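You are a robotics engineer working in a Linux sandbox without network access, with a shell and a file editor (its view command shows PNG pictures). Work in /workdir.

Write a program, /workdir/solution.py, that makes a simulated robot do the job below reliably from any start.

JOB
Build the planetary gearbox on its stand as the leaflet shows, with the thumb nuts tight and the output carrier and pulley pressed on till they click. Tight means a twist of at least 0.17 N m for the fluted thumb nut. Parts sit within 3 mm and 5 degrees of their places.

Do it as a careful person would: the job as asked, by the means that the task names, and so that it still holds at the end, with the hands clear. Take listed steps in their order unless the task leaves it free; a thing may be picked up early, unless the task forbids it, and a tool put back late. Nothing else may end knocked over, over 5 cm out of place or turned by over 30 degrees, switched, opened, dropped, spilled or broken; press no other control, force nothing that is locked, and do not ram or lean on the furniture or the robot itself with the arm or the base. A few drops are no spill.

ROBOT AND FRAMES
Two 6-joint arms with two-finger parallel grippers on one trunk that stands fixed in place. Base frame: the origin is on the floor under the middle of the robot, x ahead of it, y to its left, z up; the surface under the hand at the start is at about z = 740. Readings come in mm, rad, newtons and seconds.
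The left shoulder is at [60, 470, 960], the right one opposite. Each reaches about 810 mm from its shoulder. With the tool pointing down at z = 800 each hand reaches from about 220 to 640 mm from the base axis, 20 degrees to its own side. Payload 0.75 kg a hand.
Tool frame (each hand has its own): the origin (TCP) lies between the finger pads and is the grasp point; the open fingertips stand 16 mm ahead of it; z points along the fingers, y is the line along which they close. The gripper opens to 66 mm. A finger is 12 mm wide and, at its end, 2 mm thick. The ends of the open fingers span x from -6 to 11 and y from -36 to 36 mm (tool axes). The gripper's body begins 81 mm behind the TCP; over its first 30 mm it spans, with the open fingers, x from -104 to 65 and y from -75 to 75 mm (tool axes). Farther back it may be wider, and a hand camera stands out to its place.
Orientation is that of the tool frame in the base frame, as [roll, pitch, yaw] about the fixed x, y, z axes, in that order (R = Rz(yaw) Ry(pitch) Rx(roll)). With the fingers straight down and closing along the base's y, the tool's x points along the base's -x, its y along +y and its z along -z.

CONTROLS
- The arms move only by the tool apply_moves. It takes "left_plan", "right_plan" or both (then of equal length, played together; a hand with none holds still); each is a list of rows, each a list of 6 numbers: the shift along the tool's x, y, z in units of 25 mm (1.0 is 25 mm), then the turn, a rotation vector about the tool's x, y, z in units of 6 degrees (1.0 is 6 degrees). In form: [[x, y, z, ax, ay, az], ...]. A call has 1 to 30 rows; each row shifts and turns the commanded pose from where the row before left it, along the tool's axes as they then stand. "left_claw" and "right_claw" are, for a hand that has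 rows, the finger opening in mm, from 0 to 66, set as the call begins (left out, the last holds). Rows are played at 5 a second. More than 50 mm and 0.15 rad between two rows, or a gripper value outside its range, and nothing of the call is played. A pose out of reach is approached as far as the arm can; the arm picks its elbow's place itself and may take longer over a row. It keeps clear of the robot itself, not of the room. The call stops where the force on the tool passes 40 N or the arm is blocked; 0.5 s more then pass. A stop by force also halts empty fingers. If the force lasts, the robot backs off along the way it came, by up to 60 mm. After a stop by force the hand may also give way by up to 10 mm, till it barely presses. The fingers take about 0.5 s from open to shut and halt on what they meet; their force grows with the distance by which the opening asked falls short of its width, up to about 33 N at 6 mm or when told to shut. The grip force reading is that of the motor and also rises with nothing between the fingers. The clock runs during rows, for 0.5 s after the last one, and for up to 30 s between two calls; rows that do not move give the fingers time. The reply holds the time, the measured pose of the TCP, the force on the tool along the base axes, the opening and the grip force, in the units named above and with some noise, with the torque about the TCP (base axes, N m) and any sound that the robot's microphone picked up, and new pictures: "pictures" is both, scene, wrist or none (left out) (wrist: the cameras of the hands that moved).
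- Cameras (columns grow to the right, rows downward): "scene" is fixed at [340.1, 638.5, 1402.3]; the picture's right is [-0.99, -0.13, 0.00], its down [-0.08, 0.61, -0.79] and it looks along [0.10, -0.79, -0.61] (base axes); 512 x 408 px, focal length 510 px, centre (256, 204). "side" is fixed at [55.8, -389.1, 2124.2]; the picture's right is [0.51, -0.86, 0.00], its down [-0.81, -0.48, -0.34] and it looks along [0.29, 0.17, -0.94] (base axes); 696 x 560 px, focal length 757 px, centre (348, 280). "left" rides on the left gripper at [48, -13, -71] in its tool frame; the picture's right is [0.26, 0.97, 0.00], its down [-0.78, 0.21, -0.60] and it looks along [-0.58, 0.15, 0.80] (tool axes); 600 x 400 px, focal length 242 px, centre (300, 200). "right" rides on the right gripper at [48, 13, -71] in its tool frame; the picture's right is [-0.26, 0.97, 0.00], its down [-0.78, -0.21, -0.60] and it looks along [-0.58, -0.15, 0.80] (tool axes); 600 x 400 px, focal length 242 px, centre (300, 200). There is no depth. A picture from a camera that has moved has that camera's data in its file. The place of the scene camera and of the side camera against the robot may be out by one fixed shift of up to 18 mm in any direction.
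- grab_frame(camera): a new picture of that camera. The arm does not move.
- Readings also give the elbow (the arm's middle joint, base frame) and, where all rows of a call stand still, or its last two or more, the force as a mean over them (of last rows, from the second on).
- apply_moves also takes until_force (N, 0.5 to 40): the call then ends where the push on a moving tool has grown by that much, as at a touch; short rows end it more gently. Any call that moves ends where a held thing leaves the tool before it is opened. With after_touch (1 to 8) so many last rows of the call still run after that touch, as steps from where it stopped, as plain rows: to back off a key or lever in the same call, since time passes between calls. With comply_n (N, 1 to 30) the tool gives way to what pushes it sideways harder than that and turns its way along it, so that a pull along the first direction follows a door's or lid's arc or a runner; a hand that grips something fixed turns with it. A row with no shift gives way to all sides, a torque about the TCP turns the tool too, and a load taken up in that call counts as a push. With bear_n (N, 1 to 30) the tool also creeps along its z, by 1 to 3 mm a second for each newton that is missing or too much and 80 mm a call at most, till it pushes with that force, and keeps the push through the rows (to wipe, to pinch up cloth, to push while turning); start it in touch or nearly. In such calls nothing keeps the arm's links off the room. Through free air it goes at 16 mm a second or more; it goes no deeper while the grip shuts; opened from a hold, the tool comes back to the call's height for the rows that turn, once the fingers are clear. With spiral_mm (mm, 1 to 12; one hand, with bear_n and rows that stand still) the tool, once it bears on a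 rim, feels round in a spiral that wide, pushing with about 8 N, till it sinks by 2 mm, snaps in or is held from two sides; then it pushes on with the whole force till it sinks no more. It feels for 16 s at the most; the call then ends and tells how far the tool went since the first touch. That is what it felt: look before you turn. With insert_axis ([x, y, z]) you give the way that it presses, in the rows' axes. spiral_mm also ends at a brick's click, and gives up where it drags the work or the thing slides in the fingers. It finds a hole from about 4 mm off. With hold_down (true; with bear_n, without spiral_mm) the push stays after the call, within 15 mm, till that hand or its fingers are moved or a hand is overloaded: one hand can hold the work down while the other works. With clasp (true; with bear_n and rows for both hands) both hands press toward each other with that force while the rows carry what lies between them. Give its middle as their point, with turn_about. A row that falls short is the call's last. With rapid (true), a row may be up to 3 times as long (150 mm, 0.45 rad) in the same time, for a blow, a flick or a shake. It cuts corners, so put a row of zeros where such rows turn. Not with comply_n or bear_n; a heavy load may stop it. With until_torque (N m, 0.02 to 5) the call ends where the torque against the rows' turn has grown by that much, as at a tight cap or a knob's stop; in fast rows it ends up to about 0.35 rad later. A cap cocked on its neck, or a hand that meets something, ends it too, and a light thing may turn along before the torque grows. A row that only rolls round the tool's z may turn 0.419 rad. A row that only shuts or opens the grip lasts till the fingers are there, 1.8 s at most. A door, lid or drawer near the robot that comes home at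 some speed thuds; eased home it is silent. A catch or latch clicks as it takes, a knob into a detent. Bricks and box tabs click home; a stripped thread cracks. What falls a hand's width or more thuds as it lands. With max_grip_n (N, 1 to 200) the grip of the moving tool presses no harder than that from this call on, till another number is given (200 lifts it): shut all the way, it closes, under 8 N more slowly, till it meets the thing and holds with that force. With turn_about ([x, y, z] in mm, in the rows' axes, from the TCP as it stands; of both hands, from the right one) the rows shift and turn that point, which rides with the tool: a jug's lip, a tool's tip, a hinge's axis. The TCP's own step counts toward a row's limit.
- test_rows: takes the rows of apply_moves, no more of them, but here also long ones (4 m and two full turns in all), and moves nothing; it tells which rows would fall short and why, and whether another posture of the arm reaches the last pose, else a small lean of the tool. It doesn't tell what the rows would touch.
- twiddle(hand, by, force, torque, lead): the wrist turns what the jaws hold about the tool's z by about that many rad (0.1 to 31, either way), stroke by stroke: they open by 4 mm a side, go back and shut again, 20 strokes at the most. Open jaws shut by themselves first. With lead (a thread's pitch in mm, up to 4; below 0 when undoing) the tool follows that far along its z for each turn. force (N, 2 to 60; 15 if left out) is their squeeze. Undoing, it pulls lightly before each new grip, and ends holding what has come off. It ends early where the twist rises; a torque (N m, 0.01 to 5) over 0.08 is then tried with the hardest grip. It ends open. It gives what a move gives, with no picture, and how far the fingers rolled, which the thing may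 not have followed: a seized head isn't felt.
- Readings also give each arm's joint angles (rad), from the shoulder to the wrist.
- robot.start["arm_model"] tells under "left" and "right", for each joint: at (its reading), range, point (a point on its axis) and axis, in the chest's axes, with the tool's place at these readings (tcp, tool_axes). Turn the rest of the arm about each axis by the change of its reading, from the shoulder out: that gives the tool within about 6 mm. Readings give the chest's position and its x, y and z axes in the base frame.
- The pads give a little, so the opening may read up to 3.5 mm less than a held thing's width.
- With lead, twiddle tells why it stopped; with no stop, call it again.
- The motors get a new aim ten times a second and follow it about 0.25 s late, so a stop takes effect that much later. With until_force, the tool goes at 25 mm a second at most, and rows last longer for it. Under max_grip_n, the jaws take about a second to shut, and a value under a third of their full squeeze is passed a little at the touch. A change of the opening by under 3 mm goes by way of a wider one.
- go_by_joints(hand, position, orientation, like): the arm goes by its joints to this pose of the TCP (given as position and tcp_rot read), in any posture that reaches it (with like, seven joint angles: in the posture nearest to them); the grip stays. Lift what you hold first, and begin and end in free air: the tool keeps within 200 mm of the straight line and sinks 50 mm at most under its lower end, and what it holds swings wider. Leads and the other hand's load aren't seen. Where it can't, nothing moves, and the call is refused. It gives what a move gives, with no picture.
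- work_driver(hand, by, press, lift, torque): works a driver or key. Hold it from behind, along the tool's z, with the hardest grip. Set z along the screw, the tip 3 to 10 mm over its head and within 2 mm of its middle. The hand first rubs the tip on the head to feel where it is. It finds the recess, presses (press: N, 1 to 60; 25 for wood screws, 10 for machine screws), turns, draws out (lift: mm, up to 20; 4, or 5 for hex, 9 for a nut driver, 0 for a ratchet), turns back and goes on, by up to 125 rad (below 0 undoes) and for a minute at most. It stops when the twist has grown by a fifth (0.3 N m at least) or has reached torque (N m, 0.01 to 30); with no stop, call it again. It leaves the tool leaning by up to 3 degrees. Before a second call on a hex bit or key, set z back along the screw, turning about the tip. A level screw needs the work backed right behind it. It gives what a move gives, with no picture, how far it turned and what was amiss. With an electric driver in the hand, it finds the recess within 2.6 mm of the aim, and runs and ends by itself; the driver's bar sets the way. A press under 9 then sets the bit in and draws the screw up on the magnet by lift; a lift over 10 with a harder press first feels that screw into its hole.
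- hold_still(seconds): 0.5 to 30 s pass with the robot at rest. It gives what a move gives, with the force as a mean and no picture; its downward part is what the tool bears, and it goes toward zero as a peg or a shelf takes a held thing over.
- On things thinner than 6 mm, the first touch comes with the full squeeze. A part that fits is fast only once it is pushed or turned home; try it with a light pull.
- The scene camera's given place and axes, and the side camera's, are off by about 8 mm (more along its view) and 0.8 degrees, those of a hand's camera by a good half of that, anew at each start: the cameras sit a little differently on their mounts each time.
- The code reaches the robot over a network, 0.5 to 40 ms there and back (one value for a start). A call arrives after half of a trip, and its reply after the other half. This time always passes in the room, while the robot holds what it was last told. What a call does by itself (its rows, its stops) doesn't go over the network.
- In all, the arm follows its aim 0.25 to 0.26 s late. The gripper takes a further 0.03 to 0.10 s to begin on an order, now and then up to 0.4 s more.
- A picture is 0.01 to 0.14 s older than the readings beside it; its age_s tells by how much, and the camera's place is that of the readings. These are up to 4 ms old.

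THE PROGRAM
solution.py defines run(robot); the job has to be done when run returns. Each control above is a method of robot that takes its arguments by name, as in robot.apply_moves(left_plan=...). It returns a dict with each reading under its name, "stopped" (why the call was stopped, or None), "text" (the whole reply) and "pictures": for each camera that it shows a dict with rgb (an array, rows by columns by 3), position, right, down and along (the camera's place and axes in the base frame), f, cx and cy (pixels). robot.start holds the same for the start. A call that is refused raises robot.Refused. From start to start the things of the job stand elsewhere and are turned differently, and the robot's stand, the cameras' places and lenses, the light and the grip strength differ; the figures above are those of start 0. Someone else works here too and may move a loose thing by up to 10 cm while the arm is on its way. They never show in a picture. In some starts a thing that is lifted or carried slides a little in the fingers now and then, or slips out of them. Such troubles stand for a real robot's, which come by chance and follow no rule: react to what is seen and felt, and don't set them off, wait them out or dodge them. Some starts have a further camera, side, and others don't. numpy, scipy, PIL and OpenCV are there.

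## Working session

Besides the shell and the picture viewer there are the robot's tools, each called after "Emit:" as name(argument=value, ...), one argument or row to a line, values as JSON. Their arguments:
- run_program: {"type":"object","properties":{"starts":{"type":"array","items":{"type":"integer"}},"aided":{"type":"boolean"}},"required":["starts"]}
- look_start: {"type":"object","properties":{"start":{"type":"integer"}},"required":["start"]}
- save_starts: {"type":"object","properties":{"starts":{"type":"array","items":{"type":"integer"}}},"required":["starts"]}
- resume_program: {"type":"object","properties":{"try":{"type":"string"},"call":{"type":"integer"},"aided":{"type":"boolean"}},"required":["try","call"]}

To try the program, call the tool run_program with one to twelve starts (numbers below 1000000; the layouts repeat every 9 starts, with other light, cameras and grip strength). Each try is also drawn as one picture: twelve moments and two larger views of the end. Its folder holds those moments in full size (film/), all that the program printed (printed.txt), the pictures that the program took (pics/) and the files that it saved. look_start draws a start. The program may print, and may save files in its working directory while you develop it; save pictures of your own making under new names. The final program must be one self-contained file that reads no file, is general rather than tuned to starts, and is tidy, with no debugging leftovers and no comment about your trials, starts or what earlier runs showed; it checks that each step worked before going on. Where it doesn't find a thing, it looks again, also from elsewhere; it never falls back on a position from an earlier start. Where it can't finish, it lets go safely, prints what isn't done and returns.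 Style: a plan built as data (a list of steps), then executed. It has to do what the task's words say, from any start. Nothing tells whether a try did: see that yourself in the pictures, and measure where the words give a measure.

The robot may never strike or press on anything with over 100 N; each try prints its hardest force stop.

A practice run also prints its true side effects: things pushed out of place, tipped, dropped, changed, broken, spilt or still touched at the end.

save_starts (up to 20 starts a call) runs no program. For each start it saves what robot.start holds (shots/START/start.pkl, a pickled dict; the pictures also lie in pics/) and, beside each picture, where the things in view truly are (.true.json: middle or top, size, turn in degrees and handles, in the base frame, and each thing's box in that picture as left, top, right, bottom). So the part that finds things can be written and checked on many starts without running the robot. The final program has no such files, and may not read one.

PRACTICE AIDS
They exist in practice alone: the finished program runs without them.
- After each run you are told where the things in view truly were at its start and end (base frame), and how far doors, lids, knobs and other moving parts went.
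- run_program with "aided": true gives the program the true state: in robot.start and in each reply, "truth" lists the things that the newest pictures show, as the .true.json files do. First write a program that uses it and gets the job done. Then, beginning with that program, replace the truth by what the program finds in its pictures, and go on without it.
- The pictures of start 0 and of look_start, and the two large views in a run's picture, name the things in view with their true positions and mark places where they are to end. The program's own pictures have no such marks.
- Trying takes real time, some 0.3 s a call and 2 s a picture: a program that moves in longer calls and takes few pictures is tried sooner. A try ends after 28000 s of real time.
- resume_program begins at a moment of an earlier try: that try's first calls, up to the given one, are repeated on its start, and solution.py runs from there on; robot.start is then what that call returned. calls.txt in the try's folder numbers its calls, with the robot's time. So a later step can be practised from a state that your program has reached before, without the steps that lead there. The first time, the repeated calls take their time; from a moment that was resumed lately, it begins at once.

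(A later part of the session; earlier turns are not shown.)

View /workdir/v/scenes.png

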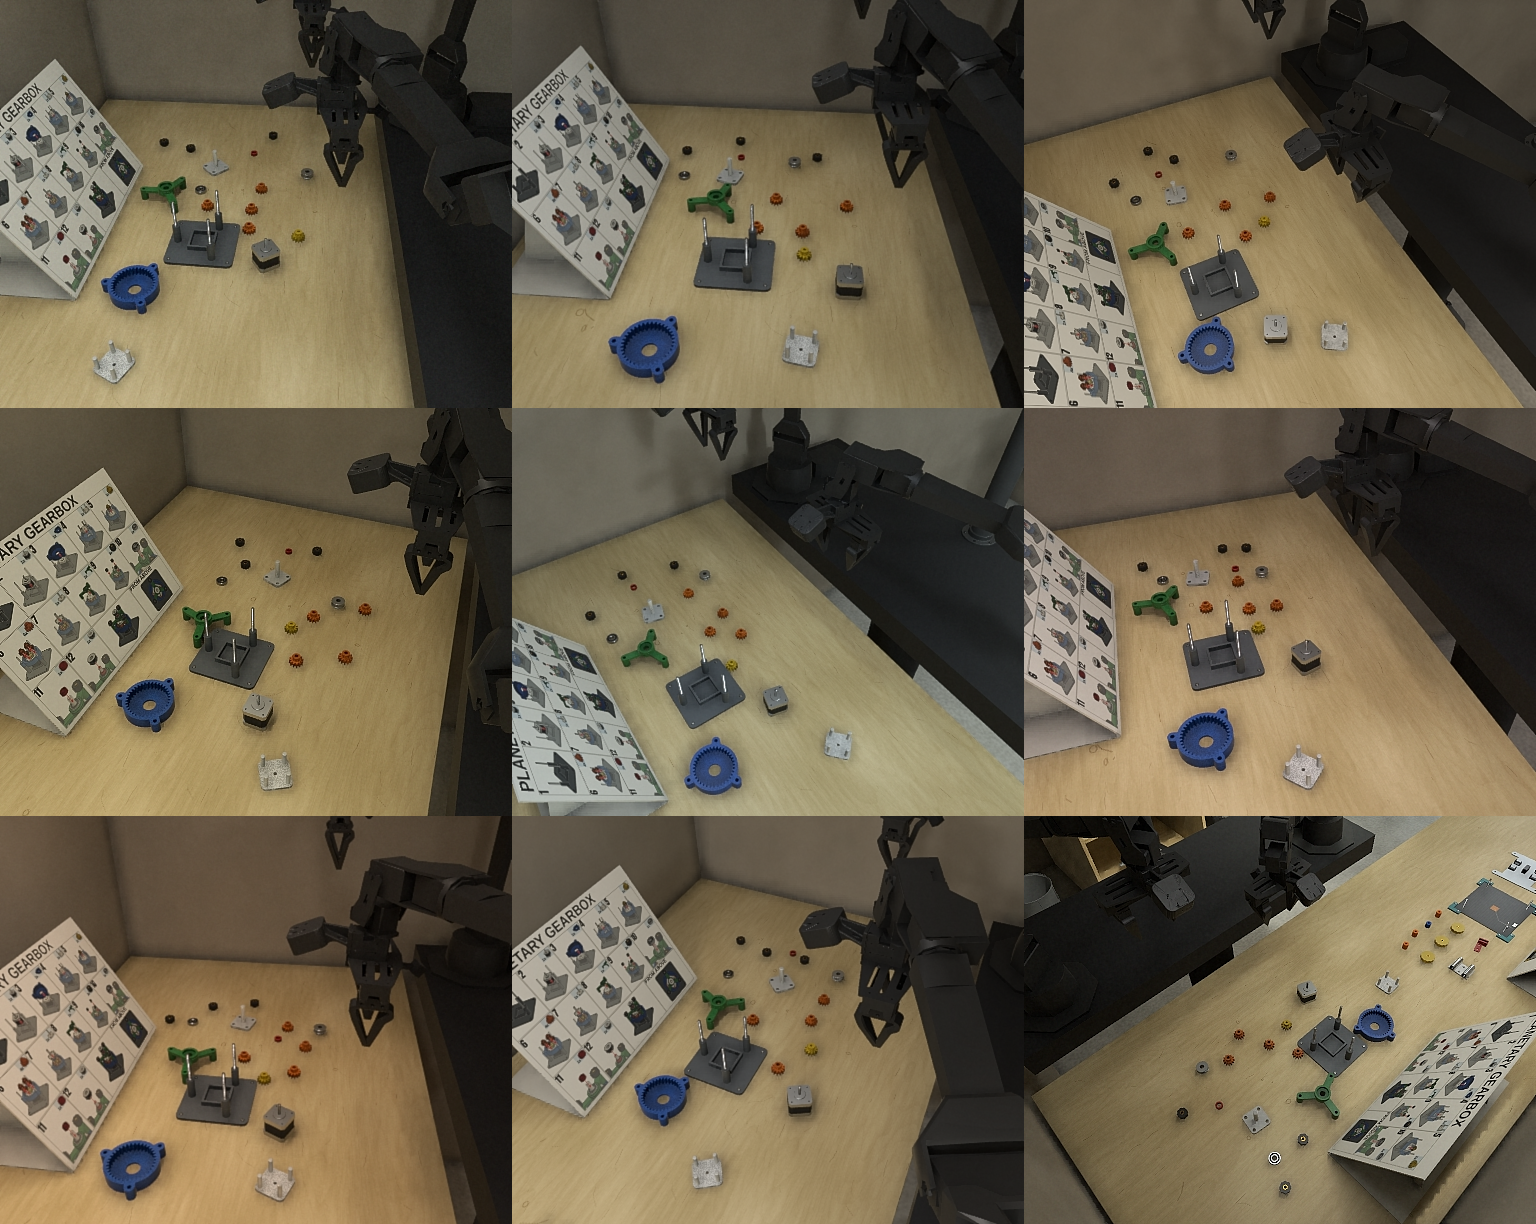

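View /workdir/v/sides.png

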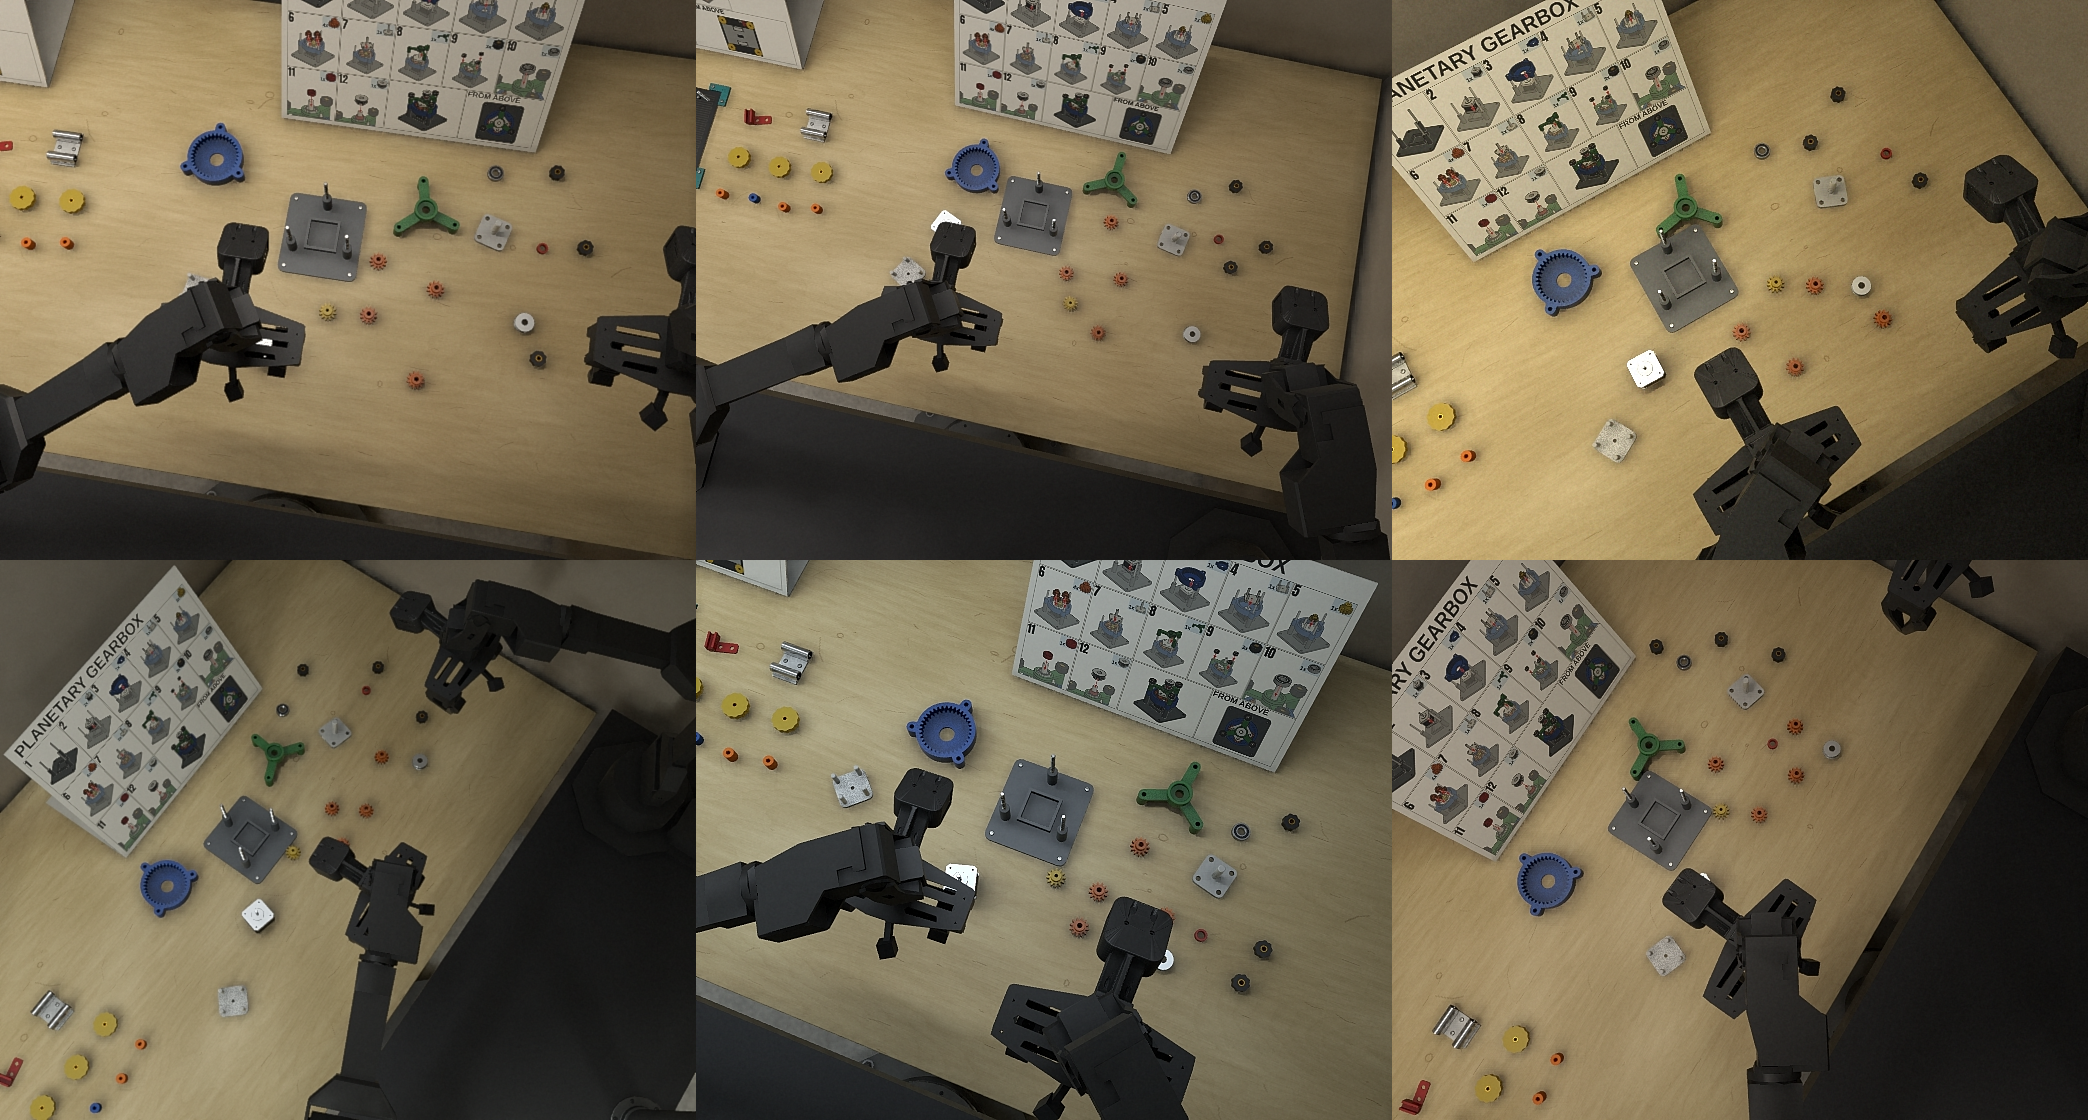

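```bash
cd /workdir; python3 -c "
import pickle,numpy as np
st=pickle.load(open('shots/0/start.pkl','rb'))
def ray(p,u,v): 
    d=p['along']+p['right']*(u-p['cx'])/p['f']+p['down']*(v-p['cy'])/p['f']; return p['position'],d/np.linalg.norm(d)
def onz(p,u,v,z=740):
    o,d=ray(p,u,v); return o+d*(z-o[2])/d[2]
def tri(a,b):
    A=sum(np.eye(3)-np.outer(d,d) for o,d in(a,b)); B=sum((np.eye(3)-np.outer(d,d))@o for o,d in(a,b)); return np.linalg.solve(A,B)
s=st['pictures']['side'];c=st['pictures']['scene']
print(onz(s,318,143),onz(s,497,235),onz(s,339,251))
print(tri(ray(s,563,103),ray(c,55,59)))
"
cat > solution.py <<'E'
import numpy as np, pickle
from scipy.spatial.transform import Rotation as Rot
DOWN=np.diag([-1.,1,-1])
def rz(a): return Rot.from_euler('z',a,degrees=True).as_matrix()
def ry(a): return Rot.from_euler('y',a,degrees=True).as_matrix()
def pose(r,h): return np.array(r[h+'_position']),Rot.from_euler('xyz',r[h+'_tcp_rot']).as_matrix()
def rows(p,R,p2,R2,step=30,ang=7):
    rv=Rot.from_matrix(R.T@R2).as_rotvec()
    n=int(max(1,np.ceil(np.linalg.norm(p2-p)/step),np.ceil(np.degrees(np.linalg.norm(rv))/ang)))
    out=[]
    for i in range(n):
        Ri=R@Rot.from_rotvec(rv*i/n).as_matrix()
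        out.append(list(Ri.T@(p2-p)/n/25)+list(np.degrees(rv)/n/6))
    return out
def run(robot):
    r=robot.start
    h='right'
    p,R=pose(r,h)
    def go(p2,R2,pic='wrist'):
        nonlocal p,R,r
        p2=np.array(p2,float)
        r=robot.apply_moves(**{h+'_plan':rows(p,R,p2,R2),'pictures':pic})
        p,R=p2,R2
        m,M=pose(r,h)
        print('cmd',p2,'err',(m-p2).round(1),np.degrees(Rot.from_matrix(M@R2.T).as_rotvec()).round(2),r[h+'_contact_force'],r['stopped'],r['clock'])
    go([450,-250,1000],DOWN)
    print(r['text']); print(r.keys())
    go([600,-150,1000],DOWN)
    for z,x in((1000,690),(930,660),(860,620)):
      for y in (-60,-140,-220,-300):
        go([x,y,z],ry(-10)@DOWN)
    for i in range(4): go(p,R,'none')
    for i in range(10): go(p+[0,1,0],R,'none')
    for i in range(10): go(p+[0,-1,0],R,'none')
    for i in range(10): go(p+[1,0,0],R,'none')
    for i in range(10): go(p+[-1,0,0],R,'none')
    for i in range(10): go(p+[0,0,1],R,'none')
    for i in range(10): go(p+[0,0,-1],R,'none')
E
```

```text
[708.96336318  73.01068367 740.        ] [ 714.23647995 -340.48516069  740.        ] [524.42509273 -88.92459998 740.        ]
[ 885.76370758 -332.95631339  986.27218373]
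```

Emit:
run_program(
  starts=[0],
  aided=true,
)

```text
start 0: the program ran to its end; ended at 66 s after 78 calls; force stops 0; side effects: none; picture: runs/003_start0/film.png
truly, at the start (base frame, mm): sun gear middle [351.0, -125.0, 749.0], turned -113.0 degrees; bare stepper motor middle [408.0, -50.0, 771.0], turned -55.0 degrees; ring gear housing middle [639.0, 43.0, 751.0], turned -88.0 degrees; pinned planet carrier middle [616.0, 197.0, 755.0], turned -69.0 degrees; bearing bridge middle [654.0, -227.0, 758.0], turned -88.0 degrees; sealed bearing middle [575.0, -262.0, 744.0], turned -115.0 degrees; spacer collar middle [474.0, -424.0, 744.0], turned -96.0 degrees; planet gear middle [453.0, -200.0, 749.0], turned 68.0 degrees; planet gear middle [440.0, -275.0, 749.0], turned 150.0 degrees; planet gear middle [450.0, -138.0, 749.0], turned 18.0 degrees; planet gear middle [548.0, -204.0, 749.0], turned 87.0 degrees; output carrier middle [557.0, -354.0, 765.0], turned -91.0 degrees; belt pulley middle [342.0, -339.0, 748.0], turned -108.0 degrees; fluted thumb nut middle [633.0, -425.0, 748.0], turned -78.0 degrees; fluted thumb nut middle [706.0, -447.0, 748.0], turned -114.0 degrees; fluted thumb nut middle [435.0, -505.0, 748.0], turned -64.0 degrees
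truly, at the end (base frame, mm): sun gear middle [351.0, -125.0, 749.0], turned -113.0 degrees; bare stepper motor middle [408.0, -50.0, 771.0], turned -55.0 degrees; ring gear housing middle [639.0, 43.0, 751.0], turned -88.0 degrees; pinned planet carrier middle [616.0, 197.0, 755.0], turned -69.0 degrees; bearing bridge middle [654.0, -227.0, 758.0], turned -88.0 degrees; sealed bearing middle [575.0, -262.0, 744.0], turned -115.0 degrees; spacer collar middle [474.0, -424.0, 744.0], turned -96.0 degrees; planet gear middle [453.0, -200.0, 749.0], turned 68.0 degrees; planet gear middle [440.0, -275.0, 749.0], turned 150.0 degrees; planet gear middle [450.0, -138.0, 749.0], turned 18.0 degrees; planet gear middle [548.0, -204.0, 749.0], turned 87.0 degrees; output carrier middle [557.0, -354.0, 765.0], turned -91.0 degrees; belt pulley middle [342.0, -339.0, 748.0], turned -108.0 degrees; fluted thumb nut middle [633.0, -425.0, 748.0], turned -78.0 degrees; fluted thumb nut middle [706.0, -447.0, 748.0], turned -114.0 degrees; fluted thumb nut middle [435.0, -505.0, 748.0], turned -64.0 degrees
3] None 47.6
cmd [ 624. -300.  860.] err [-173.3 -129.     9.8] [ 0.2  10.4   0.04] [2.5, 0.0, 0.7] None 48.4
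cmd [ 623. -300.  860.] err [-173.4 -129.1    9.1] [ 0.2  10.52  0.04] [2.8, 0.0, -0.9] None 49.1
cmd [ 622. -300.  860.] err [-173.8 -129.4    8.4] [ 2.100e-01  1.069e+01 -1.000e-02] [3.9, 0.1, 0.1] None 49.8
cmd [ 621. -300.  860.] err [-172.9 -129.4    8.5] [ 2.100e-01  1.069e+01 -1.000e-02] [2.2, 0.1, -1.2] None 50.6
cmd [ 620. -300.  860.] err [-174.2 -129.8    8.4] [ 0.09 10.8  -0.03] [3.2, 0.8, -0.2] None 51.3
cmd [ 620. -300.  861.] err [-173.9 -129.6    8. ] [ 0.2  10.69  0.04] [2.1, 0.8, -1.3] None 52.0
cmd [ 620. -300.  862.] err [-173.9 -129.6    7.3] [ 0.2  10.69  0.04] [1.8, 0.3, -1.0] None 52.8
cmd [ 620. -300.  863.] err [-174.7 -129.7    7.1] [ 0.21 10.8  -0.02] [1.7, 0.4, -2.2] None 53.5
cmd [ 620. -300.  864.] err [-175.2 -129.8    6.2] [ 0.09 10.92 -0.03] [1.3, 0.0, -1.6] None 54.2
cmd [ 620. -300.  865.] err [-175.3 -129.6    5.6] [ 0.09 10.92 -0.03] [0.3, 0.7, -2.3] None 55.0
cmd [ 620. -300.  866.] err [-175.7 -129.6    5.1] [ 0.09 11.03 -0.02] [-0.4, -0.3, -1.6] None 55.7
cmd [ 620. -300.  867.] err [-175.1 -130.     5.1] [ 0.15 11.09  0.05] [0.3, 0.1, -2.2] None 56.5
cmd [ 620. -300.  868.] err [-175.6 -129.8    6.1] [ 0.15 11.09  0.05] [-0.7, -0.3, -2.0] None 57.2
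cmd [ 620. -300.  869.] err [-175.5 -129.8    5.3] [ 0.15 11.09  0.05] [1.3, 0.5, -2.0] None 57.9
cmd [ 620. -300.  870.] err [-175.2 -129.8    5.5] [ 0.15 11.09  0.05] [-0.2, -0.8, -1.5] None 58.7
cmd [ 620. -300.  869.] err [-174.9 -129.8    6.9] [ 0.15 11.09  0.05] [-0.2, -0.7, -1.1] None 59.4
cmd [ 620. -300.  868.] err [-174.7 -129.7    7.9] [ 0.09 10.97 -0.03] [-0.4, -0.2, -1.8] None 60.1
cmd [ 620. -300.  867.] err [-173.4 -129.5    9. ] [ 0.2  10.69  0.05] [1.5, -0.9, -0.6] None 60.9
cmd [ 620. -300.  866.] err [-172.9 -129.4   10. ] [ 0.2  10.46  0.04] [1.0, -0.2, -0.4] None 61.6
cmd [ 620. -300.  865.] err [-172.2 -129.3   10.7] [ 0.2  10.29  0.05] [2.2, 0.3, 0.1] None 62.3
cmd [ 620. -300.  864.] err [-173.1 -129.5   10.8] [ 0.2  10.29  0.05] [2.8, 0.1, 0.0] None 63.1
cmd [ 620. -300.  863.] err [-172.9 -129.5   11.6] [ 0.2  10.23  0.05] [1.8, 0.7, 0.4] None 63.8
cmd [ 620. -300.  862.] err [-173.3 -129.5   11.9] [ 0.2  10.29  0.05] [1.9, -0.6, 0.1] None 64.5
cmd [ 620. -300.  861.] err [-173.1 -129.5   12.9] [ 0.2  10.23  0.05] [2.2, -0.9, 1.0] None 65.3
cmd [ 620. -300.  860.] err [-174.1 -129.4   13. ] [ 0.2  10.23  0.05] [2.2, 0.7, -0.5] None 66.0
```

```bash
cd /workdir/runs/003_start0; ls . pics | head -40; head -70 printed.txt; head -8 calls.txt
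```

```text
.:
calls.txt
film
film.png
pics
printed.txt
solution.py

pics:
000_left.json
000_left.png
000_right.json
000_right.png
000_scene.json
000_scene.png
000_side.json
000_side.png
001_right.json
001_right.png
002_right.json
002_right.png
003_right.json
003_right.png
004_right.json
004_right.png
006_right.json
006_right.png
007_right.json
007_right.png
008_right.json
008_right.png
009_right.json
009_right.png
011_right.json
011_right.png
012_right.json
012_right.png
013_right.json
013_right.png
014_right.json
cmd [ 450. -250. 1000.] err [-1.1 -3.3 -0.7] [0.02 0.29 0.02] [-2.4, -1.0, -1.1] None 1.6
clock: 1.6
left_position: [286.9, -19.4, 991.7]
left_tcp_rot: [3.128, -0.008, 3.136]
left_contact_force: [1.4, -2.8, 1.7]
left_torque: [0.07, 0.0, -0.01]
left_finger_gap: 66.1
left_gripper_force: 0.2
left_joint angles: [1.136, 0.745, 0.0, 0.654, 0.003, 1.759, 1.129]
left_elbow: [164.0, 246.1, 1140.0]
right_position: [448.9, -253.3, 999.3]
right_tcp_rot: [-3.142, -0.005, 3.142]
right_contact_force: [-2.4, -1.0, -1.1]
right_torque: [0.03, -0.06, -0.01]
right_finger_gap: 66.1
right_gripper_force: 0.0
right_joint angles: [0.508, 0.307, 0.0, 1.361, 0.002, 1.48, 0.506]
right_elbow: [189.2, -398.0, 1228.1]
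right joints allow a turn about the tool's z of: [2.443, -3.491]
chest position: [-0.0, 0.0, 960.0]
chest axes: [[1.0, 0.0, 0.0], [0.0, 1.0, 0.0], [0.0, 0.0, 1.0]]
dict_keys(['stopped', 'text', 'clock', 'left_position', 'left_tcp_rot', 'left_contact_force', 'left_torque', 'left_finger_gap', 'left_gripper_force', 'left_joint angles', 'left_elbow', 'right_position', 'right_tcp_rot', 'right_contact_force', 'right_torque', 'right_finger_gap', 'right_gripper_force', 'right_joint angles', 'right_elbow', "right joints allow a turn about the tool's z of", 'chest position', 'chest axes', 'truth', 'pictures'])
cmd [ 600. -150. 1000.] err [-60.8 -40.2   6.2] [ 0.32 -0.4   0.09] [-0.7, 0.2, 0.6] None 3.2
cmd [ 690.  -60. 1000.] err [-150.9 -130.     0.9] [ 0.03 10.29  0.09] [-1.6, -0.7, 0.4] None 3.9
cmd [ 690. -140. 1000.] err [-150.1 -129.3   -8.5] [-0.35 11.32 -0.35] [5.6, 2.4, 0.9] None 5.2
cmd [ 690. -220. 1000.] err [-150.9 -129.3   -9.3] [-0.06 11.2  -0.33] [4.8, 2.1, -0.2] None 6.3
cmd [ 690. -300. 1000.] err [-149.  -130.5   -9.3] [ 0.12 11.2  -0.31] [4.6, 1.3, 1.0] None 7.5
cmd [660. -60. 930.] err [-164.4 -130.2    5.5] [-0.12 10.11  0.31] [-3.6, -1.5, -1.1] None 9.8
cmd [ 660. -140.  930.] err [-161.1 -127.7   -2.3] [-0.47 10.98 -0.3 ] [4.8, 1.8, 0.1] None 11.0
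cmd [ 660. -220.  930.] err [-161.2 -130.7   -3.3] [-0.19 10.97 -0.22] [3.7, 1.3, -0.1] None 12.1
cmd [ 660. -300.  930.] err [-161.6 -132.9   -1.4] [ 0.12 10.97 -0.31] [4.0, 0.7, -0.3] None 13.2
cmd [620. -60. 860.] err [-176.2 -132.8   12. ] [-0.33 10.23  0.06] [-1.9, -2.0, 0.3] None 15.6
cmd [ 620. -140.  860.] err [-171.4 -128.1    5.2] [-0.47 10.8  -0.24] [3.2, 2.3, -1.7] None 16.8
cmd [ 620. -220.  860.] err [-171.4 -129.7    8.6] [-0.31 10.8  -0.12] [3.4, 0.3, -1.5] None 17.9
cmd [ 620. -300.  860.] err [-172.4 -131.5    7.6] [ 0.1  10.86 -0.08] [3.0, 0.4, -0.6] None 19.0
cmd [ 620. -300.  860.] err [-172.4 -131.4    7.6] [ 0.1  10.8  -0.08] [2.5, 0.8, -0.5] None 19.8
cmd [ 620. -300.  860.] err [-172.5 -131.4    7.7] [ 0.1  10.8  -0.08] [3.3, 0.6, -0.3] None 20.5
cmd [ 620. -300.  860.] err [-172.6 -131.4    7.7] [ 0.1  10.8  -0.08] [3.4, 0.6, -1.4] None 21.2
cmd [ 620. -300.  860.] err [-172.6 -131.4    7.8] [ 0.1  10.8  -0.08] [3.2, 0.2, -0.7] None 22.0
cmd [ 620. -299.  860.] err [-172.9 -131.9    7.7] [ 0.09 10.8  -0.03] [2.4, -0.9, 0.0] None 22.7
cmd [ 620. -298.  860.] err [-173.  -130.9    7.7] [ 0.08 10.8   0.1 ] [2.9, -0.6, -1.4] None 23.4
cmd [ 620. -297.  860.] err [-173.7 -130.9    8.3] [ 0.08 10.8   0.1 ] [1.7, -0.4, -1.0] None 24.2
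cmd [ 620. -296.  860.] err [-174.1 -130.9    8.4] [ 0.08 10.8   0.1 ] [2.9, -0.2, 0.3] None 24.9
cmd [ 620. -295.  860.] err [-174.2 -129.3    8.2] [ 0.08 10.69  0.1 ] [2.5, -0.2, -1.3] None 25.6
cmd [ 620. -294.  860.] err [-174.4 -129.5    8.5] [ 0.08 10.69  0.1 ] [0.6, 0.3, 0.1] None 26.4
cmd [ 620. -293.  860.] err [-174.4 -129.9    8.5] [ 0.09 10.69 -0.03] [0.9, -0.1, -0.9] None 27.1
cmd [ 620. -292.  860.] err [-174.5 -130.2    8.7] [ 0.09 10.69 -0.03] [2.3, 1.2, -0.4] None 27.8
cmd [ 620. -291.  860.] err [-174.5 -130.6    8.7] [ 0.09 10.69 -0.03] [1.9, -0.3, -0.5] None 28.6
cmd [ 620. -290.  860.] err [-174.7 -130.8    8.9] [ 0.09 10.69 -0.03] [1.7, 0.1, -0.7] None 29.3
cmd [ 620. -291.  860.] err [-174.8 -129.8    9. ] [ 0.09 10.69 -0.03] [1.8, -0.3, -1.0] None 30.0
cmd [ 620. -292.  860.] err [-174.8 -128.8    9. ] [ 0.09 10.69 -0.03] [2.3, 0.1, 0.2] None 30.8
cmd [ 620. -293.  860.] err [-174.5 -129.     9. ] [ 0.09 10.69 -0.03] [1.4, 0.1, -1.3] None 31.5
cmd [ 620. -294.  860.] err [-174.5 -128.2    9. ] [ 0.09 10.63 -0.03] [3.3, 0.5, 0.0] None 32.2
cmd [ 620. -295.  860.] err [-174.5 -128.7    8.9] [ 0.09 10.63 -0.03] [2.0, 0.1, -0.9] None 33.0
cmd [ 620. -296.  860.] err [-174.6 -127.7    9. ] [ 0.09 10.63 -0.03] [2.5, -0.1, -0.8] None 33.7
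cmd [ 620. -297.  860.] err [-174.4 -127.7    8.9] [ 0.09 10.63 -0.03] [1.4, -0.2, -1.0] None 34.4
cmd [ 620. -298.  860.] err [-174.2 -128.     9.1] [ 0.08 10.63  0.1 ] [1.5, 0.3, -1.8] None 35.2
cmd [ 620. -299.  860.] err [-173.8 -129.1    9.1] [ 0.09 10.63 -0.03] [2.1, 1.0, -0.9] None 35.9
cmd [ 620. -300.  860.] err [-174.1 -128.2    8.8] [ 0.08 10.63  0.1 ] [3.6, 0.6, 0.6] None 36.6
cmd [ 621. -300.  860.] err [-175.2 -128.2    8.9] [ 0.08 10.63  0.1 ] [2.5, -0.3, -0.6] None 37.4
cmd [ 622. -300.  860.] err [-176.2 -128.2    8.9] [ 0.08 10.63  0.1 ] [1.3, -0.3, -0.1] None 38.1
cmd [ 623. -300.  860.] err [-177.2 -128.2    9. ] [ 0.08 10.63  0.1 ] [-0.4, 1.0, -0.5] None 38.9
cmd [ 624. -300.  860.] err [-178.  -128.2    9.1] [ 0.21 10.63 -0.02] [-0.7, 0.0, -1.0] None 39.6
cmd [ 625. -300.  860.] err [-176.8 -128.8   10.9] [ 0.21 10.17 -0.02] [-0.8, -0.2, -0.4] None 40.3
cmd [ 626. -300.  860.] err [-175.4 -128.8   12.9] [ 0.21  9.89 -0.01] [-2.1, -0.2, -0.1] None 41.0
cmd [ 627. -300.  860.] err [-175.1 -128.6   12.8] [ 0.21  9.89 -0.01] [-2.7, -1.0, 0.0] None 41.8
cmd [ 628. -300.  860.] err [-174.9 -128.5   12.6] [ 0.21  9.89 -0.01] [-2.6, -0.6, 0.5] None 42.5
cmd [ 629. -300.  860.] err [-175.6 -128.5   12.4] [ 0.21  9.89 -0.01] [-2.7, -0.2, -0.3] None 43.2
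cmd [ 630. -300.  860.] err [-176.4 -128.4   12.4] [ 0.21  9.89 -0.01] [-3.1, -0.1, -0.2] None 44.0
cmd [ 629. -300.  860.] err [-175.2 -128.4   12.2] [ 0.21  9.89 -0.01] [-2.4, 0.4, -0.4] None 44.7
1 1.6 s apply_moves
2 3.2 s apply_moves
3 3.9 s apply_moves
4 5.2 s apply_moves
5 6.3 s apply_moves
6 7.5 s apply_moves
7 9.8 s apply_moves
8 11.0 s apply_moves
```

View /workdir/runs/003_start0/film.png

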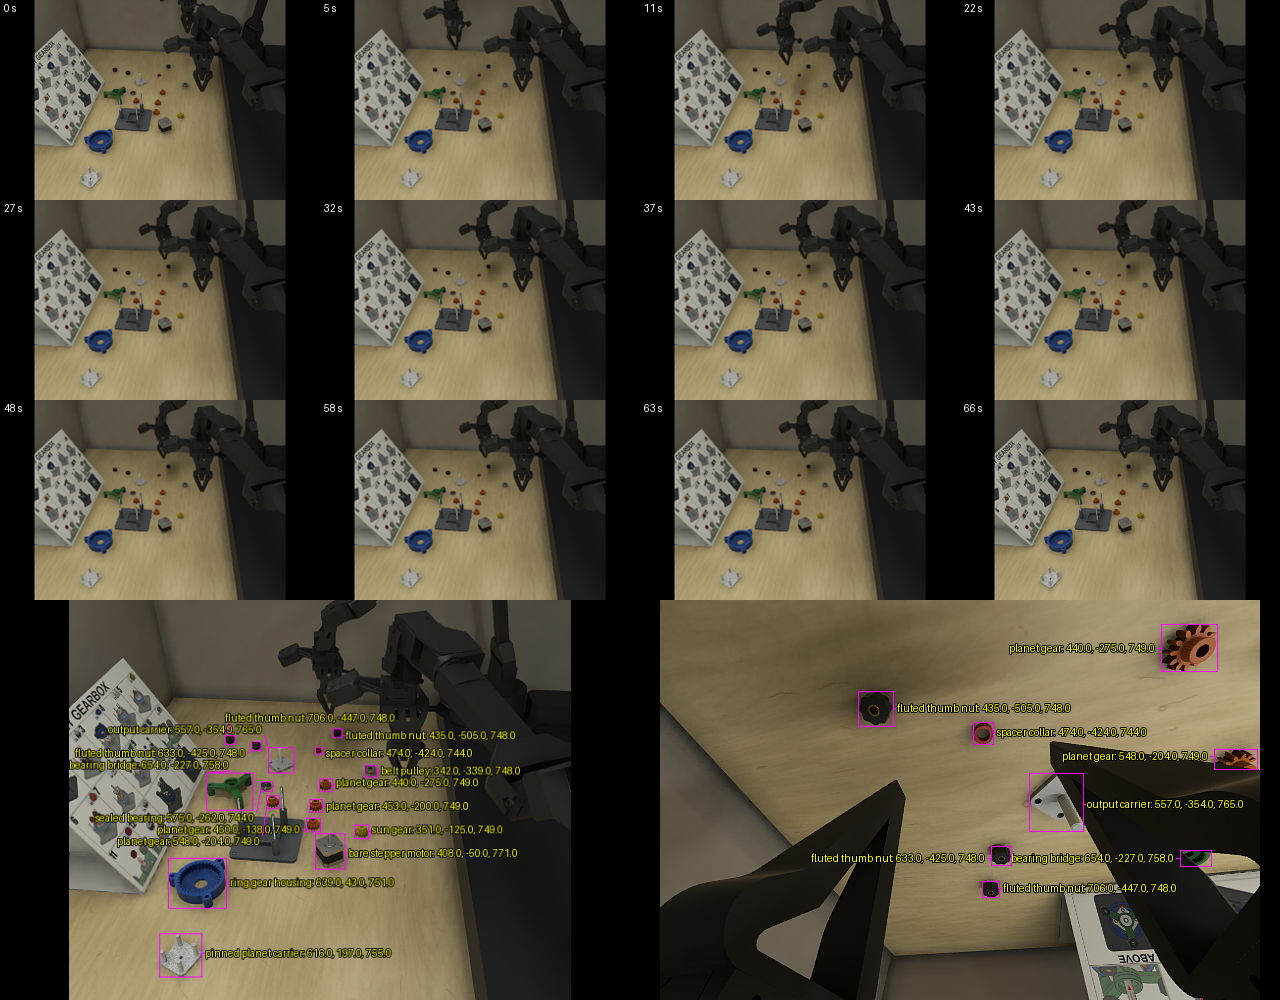

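```bash
cd /workdir; cat > /tmp/a.py <<'E'
import pickle,numpy as np,cv2,json,sys
sys.path.insert(0,'/workdir')
def ray(p,u,v): 
    d=p['along']+p['right']*(u-p['cx'])/p['f']+p['down']*(v-p['cy'])/p['f']; return p['position'],d/np.linalg.norm(d)
def onz(p,u,v,z=740):
    o,d=ray(p,u,v); return o+d*(z-o[2])/d[2]
tiles=[]
for s in range(9):
    st=pickle.load(open(f'shots/{s}/start.pkl','rb'))
    p=st['pictures']['side']
    T=json.load(open(f'shots/{s}/pics/000_side.true.json'))['things']
    es=[]
    for t in T:
        if 'box' in t and ('gear' in t['name'] or 'nut' in t['name']):
            b=t['box']; es.append(np.array(t['centre'])-onz(p,(b[0]+b[2])/2+.5,(b[1]+b[3])/2+.5,t['centre'][2]))
    e=np.median(es,0)
    X,Y=np.meshgrid(np.arange(800,300,-1.),np.arange(250,-500,-1.),indexing='ij')
    P=np.stack([X,Y,744+0*X],-1)-e-p['position']
    z=P@p['along'];u=P@p['right']/z*p['f']+p['cx']-.5;v=P@p['down']/z*p['f']+p['cy']-.5
    im=cv2.remap(p['rgb'],u.astype('f4'),v.astype('f4'),1)
    g=im.astype(float); m=((g[...,2]/(g[...,0]+1)>0.72)&(g[...,2]/(g[...,0]+1)<1.3)&(g[...,0]>45)&(g[...,0]<130)).astype('u1')
    m=cv2.morphologyEx(m,cv2.MORPH_CLOSE,np.ones((9,9)));m=cv2.morphologyEx(m,cv2.MORPH_OPEN,np.ones((21,21)))
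    n,l,stt,c=cv2.connectedComponentsWithStats(m)
    i=min(range(1,n),key=lambda i:np.hypot(c[i][0]-300,c[i][1]-240))
    (cx,cy),wh,a=cv2.minAreaRect(np.argwhere(l==i)[:,::-1].astype('f4'))
    x,y=800-cy,250-cx
    print(s,e.round(1),round(x),round(y),np.round(wh),round(a,1),'dR',round(np.hypot(x-60,y+470)),'dL',round(np.hypot(x-60,y-470)), st['arm_model']['right']['point'][1])
    tiles.append(cv2.resize(im,None,fx=.7,fy=.7,interpolation=cv2.INTER_AREA))
cv2.imwrite('v/a.png',np.vstack([np.hstack(tiles[i*3:i*3+3]) for i in range(3)])[...,::-1])
E
python3 /tmp/a.py
```

```text
0 [17.6 -3.3  0. ] 535 -94 [126. 134.] 0.0 dR 606 dL 737 [60.0, -470.0, 0.0]
1 [-5.   0.3  0. ] 586 -41 [133. 124.] 90.0 dR 678 dL 733 [60.0, -470.0, 0.0]
2 [-0.  1.  0.] 585 -38 [134. 127.] 90.0 dR 680 dL 731 [60.0, -470.0, 0.0]
3 [ 7. -6.  0.] 587 -42 [121. 129.] 0.0 dR 678 dL 735 [60.0, -470.0, 0.0]
4 [-2.8 -2.8  0. ] 586 -44 [127. 135.] 0.0 dR 676 dL 735 [60.0, -470.0, 0.0]
5 [-3.2 -0.7  0. ] 584 -44 [137. 133.] 90.0 dR 675 dL 734 [60.0, -470.0, 0.0]
6 [13.8  4.2  0. ] 593 -40 [126. 145.] 0.0 dR 684 dL 737 [60.0, -470.0, 0.0]
7 [ 8.  -5.6  0. ] 586 -40 [132. 126.] 90.0 dR 679 dL 733 [60.0, -470.0, 0.0]
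8 [-5.  -8.7  0. ] 588 -42 [141. 155.] 90.0 dR 680 dL 735 [60.0, -470.0, 0.0]
```

View /workdir/v/a.png

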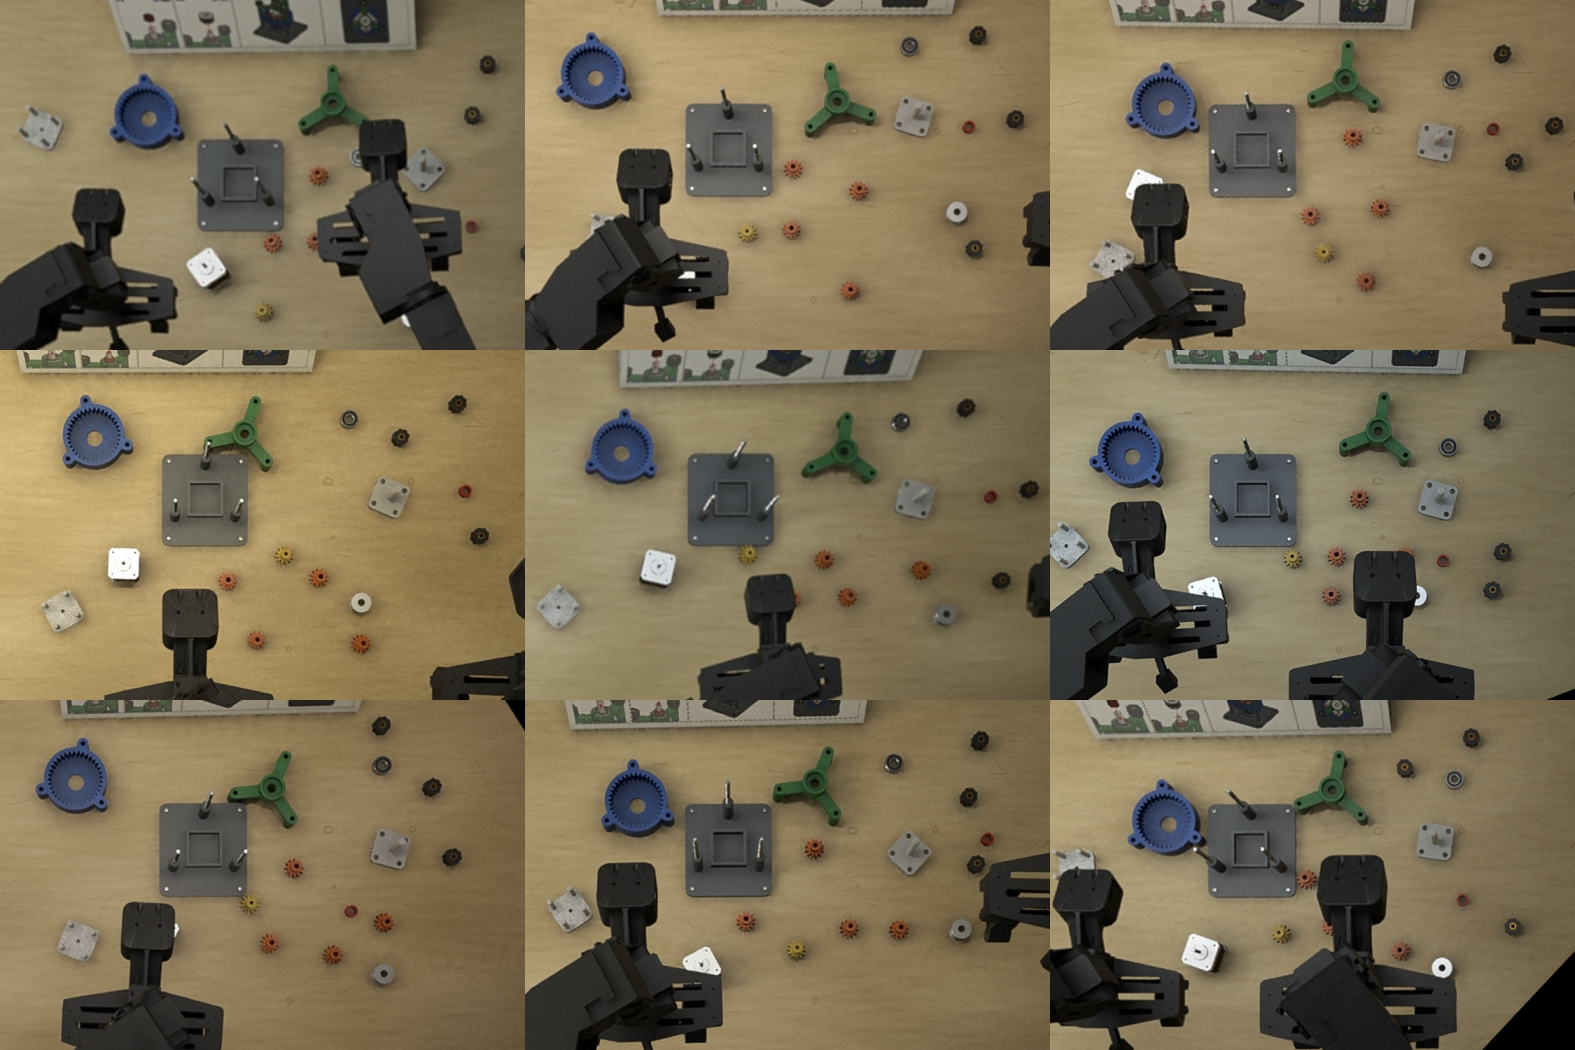

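```bash
cd /workdir; cat > lib0.py <<'E'
import numpy as np, pickle
from scipy.spatial.transform import Rotation as Rot
DOWN=np.diag([-1.,1,-1])
SH={'left':np.array([60,470,960.]),'right':np.array([60,-470,960.])}
def rz(a): return Rot.from_euler('z',a,degrees=True).as_matrix()
def ry(a): return Rot.from_euler('y',a,degrees=True).as_matrix()
def rx(a): return Rot.from_euler('x',a,degrees=True).as_matrix()
def lean(yaw,tilt): return rz(yaw)@ry(-tilt)@DOWN
def pose(r,h): return np.array(r[h+'_position']),Rot.from_euler('xyz',r[h+'_tcp_rot']).as_matrix()
def reach(h,p,R): return np.linalg.norm(np.array(p)-199.7*R[:,2]-SH[h])
def rows(p,R,p2,R2,step=30,ang=7):
    rv=Rot.from_matrix(R.T@R2).as_rotvec()
    n=int(max(1,np.ceil(np.linalg.norm(p2-p)/step),np.ceil(np.degrees(np.linalg.norm(rv))/ang)))
    out=[]
    for i in range(n):
        Ri=R@Rot.from_rotvec(rv*i/n).as_matrix()
        out.append(list(Ri.T@(p2-p)/n/25)+list(np.degrees(rv)/n/6))
    return out
LOG=[]
class Arm:
    def __init__(s,robot,h):
        s.robot,s.h,s.r=robot,h,robot.start
        s.p,s.R=pose(s.r,h)
    def go(s,p2,R2,pic='none',tag='',**k):
        p2=np.array(p2,float)
        if reach(s.h,p2,R2)>600: print('unreachable',p2,reach(s.h,p2,R2)); return False
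        s.r=r=s.robot.apply_moves(**{s.h+'_plan':rows(s.p,s.R,p2,R2)+[[0]*6],'pictures':pic},**k)
        s.p,s.R=p2,R2
        m,M=pose(r,s.h)
        print(len(LOG)+1,tag,s.h,'cmd',p2.round(),'err',(m-p2).round(1),np.degrees(Rot.from_matrix(M@R2.T).as_rotvec()).round(1),r[s.h+'_contact_force'],r['stopped'],r['clock'])
        LOG.append(dict(r,tag=tag,hand=s.h,cmd=(p2,R2)))
        if np.linalg.norm(m-p2)>20 or r['stopped']: print(r['text']); s.p,s.R=m,M
        return True
def save(): pickle.dump(LOG,open('log.pkl','wb'))
E
cat lib0.py > solution.py; cat >> solution.py <<'E'
def run(robot):
    L,R=Arm(robot,'left'),Arm(robot,'right')
    L.go([400,300,950],lean(-20,20))
    R.go([500,-300,950],lean(10,40))
    b=np.array([731,0,740.]);up=np.array([160,0,246.]);up/=np.linalg.norm(up);n=np.array([-up[2],0,up[0]])
    def look(A,y,s):
        for dist in range(50,300,10):
            p=b+up*(s+25)+n*dist+[0,y,0]
            yaw=np.degrees(np.arctan2(p[1]-SH[A.h][1],p[0]-60))*.8
            Rm=lean(yaw,62)
            p[1]-=np.tan(np.radians(yaw))*dist
            if reach(A.h,p,Rm)<595 and p[2]>860: break
        A.go(p,Rm,'wrist',f'leaf {y} {s} {dist}')
    for s,ys in ((215,(-300,-220,-140,-60,20)),(130,(20,-60,-140,-220,-300)),(45,(-300,-220,-140,-60,20))):
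        for y in ys: look(R,y,s)
    save()
E
```

```text
(no output)
```

Emit:
run_program(
  starts=[0],
  aided=true,
)

```text
start 0: the program ran to its end; ended at 27 s after 17 calls; force stops 0; side effects: none; picture: runs/004_start0/film.png
truly, at the start (base frame, mm): sun gear middle [351.0, -125.0, 749.0], turned -113.0 degrees; bare stepper motor middle [408.0, -50.0, 771.0], turned -55.0 degrees; ring gear housing middle [639.0, 43.0, 751.0], turned -88.0 degrees; pinned planet carrier middle [616.0, 197.0, 755.0], turned -69.0 degrees; bearing bridge middle [654.0, -227.0, 758.0], turned -88.0 degrees; sealed bearing middle [575.0, -262.0, 744.0], turned -115.0 degrees; spacer collar middle [474.0, -424.0, 744.0], turned -96.0 degrees; planet gear middle [453.0, -200.0, 749.0], turned 68.0 degrees; planet gear middle [440.0, -275.0, 749.0], turned 150.0 degrees; planet gear middle [450.0, -138.0, 749.0], turned 18.0 degrees; planet gear middle [548.0, -204.0, 749.0], turned 87.0 degrees; output carrier middle [557.0, -354.0, 765.0], turned -91.0 degrees; belt pulley middle [342.0, -339.0, 748.0], turned -108.0 degrees; fluted thumb nut middle [633.0, -425.0, 748.0], turned -78.0 degrees; fluted thumb nut middle [706.0, -447.0, 748.0], turned -114.0 degrees; fluted thumb nut middle [435.0, -505.0, 748.0], turned -64.0 degrees
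truly, at the end (base frame, mm): sun gear middle [351.0, -125.0, 749.0], turned -113.0 degrees; bare stepper motor middle [408.0, -50.0, 771.0], turned -55.0 degrees; ring gear housing middle [639.0, 43.0, 751.0], turned -88.0 degrees; pinned planet carrier middle [616.0, 197.0, 755.0], turned -69.0 degrees; bearing bridge middle [654.0, -227.0, 758.0], turned -88.0 degrees; sealed bearing middle [575.0, -262.0, 744.0], turned -115.0 degrees; spacer collar middle [474.0, -424.0, 744.0], turned -96.0 degrees; planet gear middle [453.0, -200.0, 749.0], turned 68.0 degrees; planet gear middle [440.0, -275.0, 749.0], turned 150.0 degrees; planet gear middle [450.0, -138.0, 749.0], turned 18.0 degrees; planet gear middle [548.0, -204.0, 749.0], turned 87.0 degrees; output carrier middle [557.0, -354.0, 765.0], turned -91.0 degrees; belt pulley middle [342.0, -339.0, 748.0], turned -108.0 degrees; fluted thumb nut middle [633.0, -425.0, 748.0], turned -78.0 degrees; fluted thumb nut middle [706.0, -447.0, 748.0], turned -114.0 degrees; fluted thumb nut middle [435.0, -505.0, 748.0], turned -64.0 degrees
74. -309.  897.] err [1.5 4.  1.6] [-0.  -0.   0.2] [5.6, 2.8, -1.1] None 20.2
13 leaf -300 45 120 right cmd [ 669. -327.  864.] err [77.1 18.7 27.9] [ 0.5  0.3 -0.7] [2.6, 2.0, -2.5] None 21.4
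clock: 21.4
left_position: [399.2, 299.5, 945.3]
left_tcp_rot: [-3.13, 0.338, 2.802]
left_contact_force: [2.1, -1.1, -0.9]
left_torque: [0.01, 0.0, 0.03]
left_finger_gap: 66.1
left_gripper_force: 0.1
left_joint angles: [0.483, -0.056, 0.0, 2.072, -0.049, 0.789, 0.169]
left_elbow: [98.0, 450.1, 1263.0]
right_position: [745.7, -307.9, 892.0]
right_tcp_rot: [3.122, 1.079, -2.953]
right_contact_force: [2.6, 2.0, -2.5]
right_torque: [-0.03, 0.07, -0.07]
right_finger_gap: 66.1
right_gripper_force: 0.0
right_joint angles: [0.239, 0.822, 0.0, 1.213, -0.724, 0.038, 0.747]
right_elbow: [312.9, -408.2, 1120.9]
right hand out of reach, approached as far as the arm can: row 2 (row 2: the arm can't take that pose from this posture; short by 24.0 mm and 0.0 rad)
right joints allow a turn about the tool's z of: [2.269, -4.712]
chest position: [-0.0, 0.0, 960.0]
chest axes: [[1.0, 0.0, 0.0], [0.0, 1.0, 0.0], [0.0, 0.0, 1.0]]
14 leaf -220 45 120 right cmd [ 669. -259.  864.] err [ 74.8 -50.2  27.7] [ 0.2  0.3 -6.1] [3.1, 2.5, -2.6] None 22.2
clock: 22.2
left_position: [399.2, 299.5, 945.3]
left_tcp_rot: [-3.13, 0.338, 2.802]
left_contact_force: [0.5, -1.5, -0.7]
left_torque: [0.01, 0.04, 0.02]
left_finger_gap: 66.1
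left_gripper_force: 0.0
left_joint angles: [0.483, -0.056, 0.0, 2.072, -0.049, 0.789, 0.169]
left_elbow: [98.0, 450.1, 1263.0]
right_position: [743.4, -308.9, 891.8]
right_tcp_rot: [3.133, 1.077, -2.943]
right_contact_force: [3.1, 2.5, -2.6]
right_torque: [-0.01, 0.03, -0.07]
right_finger_gap: 66.1
right_gripper_force: 0.0
right_joint angles: [0.239, 0.813, 0.0, 1.227, -0.827, 0.037, 0.845]
right_elbow: [312.0, -409.0, 1123.2]
right hand out of reach, approached as far as the arm can: row 1 (row 1: the arm can't take that pose from this posture; short by 19.0 mm and 0.017 rad)
right joints allow a turn about the tool's z of: [2.094, -5.061]
chest position: [-0.0, 0.0, 960.0]
chest axes: [[1.0, 0.0, 0.0], [0.0, 1.0, 0.0], [0.0, 0.0, 1.0]]
15 leaf -140 45 120 right cmd [ 669. -190.  864.] err [-2.2  4.6  1.2] [-0.5 -0.4  0.4] [3.4, 0.6, -3.0] None 24.3
16 leaf -60 45 120 right cmd [ 669. -122.  864.] err [-3.8  3.9 13.7] [ 0.4 -1.8  0. ] [-2.6, -0.4, 1.5] None 25.8
17 leaf 20 45 120 right cmd [669. -52. 864.] err [-3.5  5.3 14.2] [-0.3 -2.   0.2] [-2.8, -2.9, 2.7] None 27.2
```

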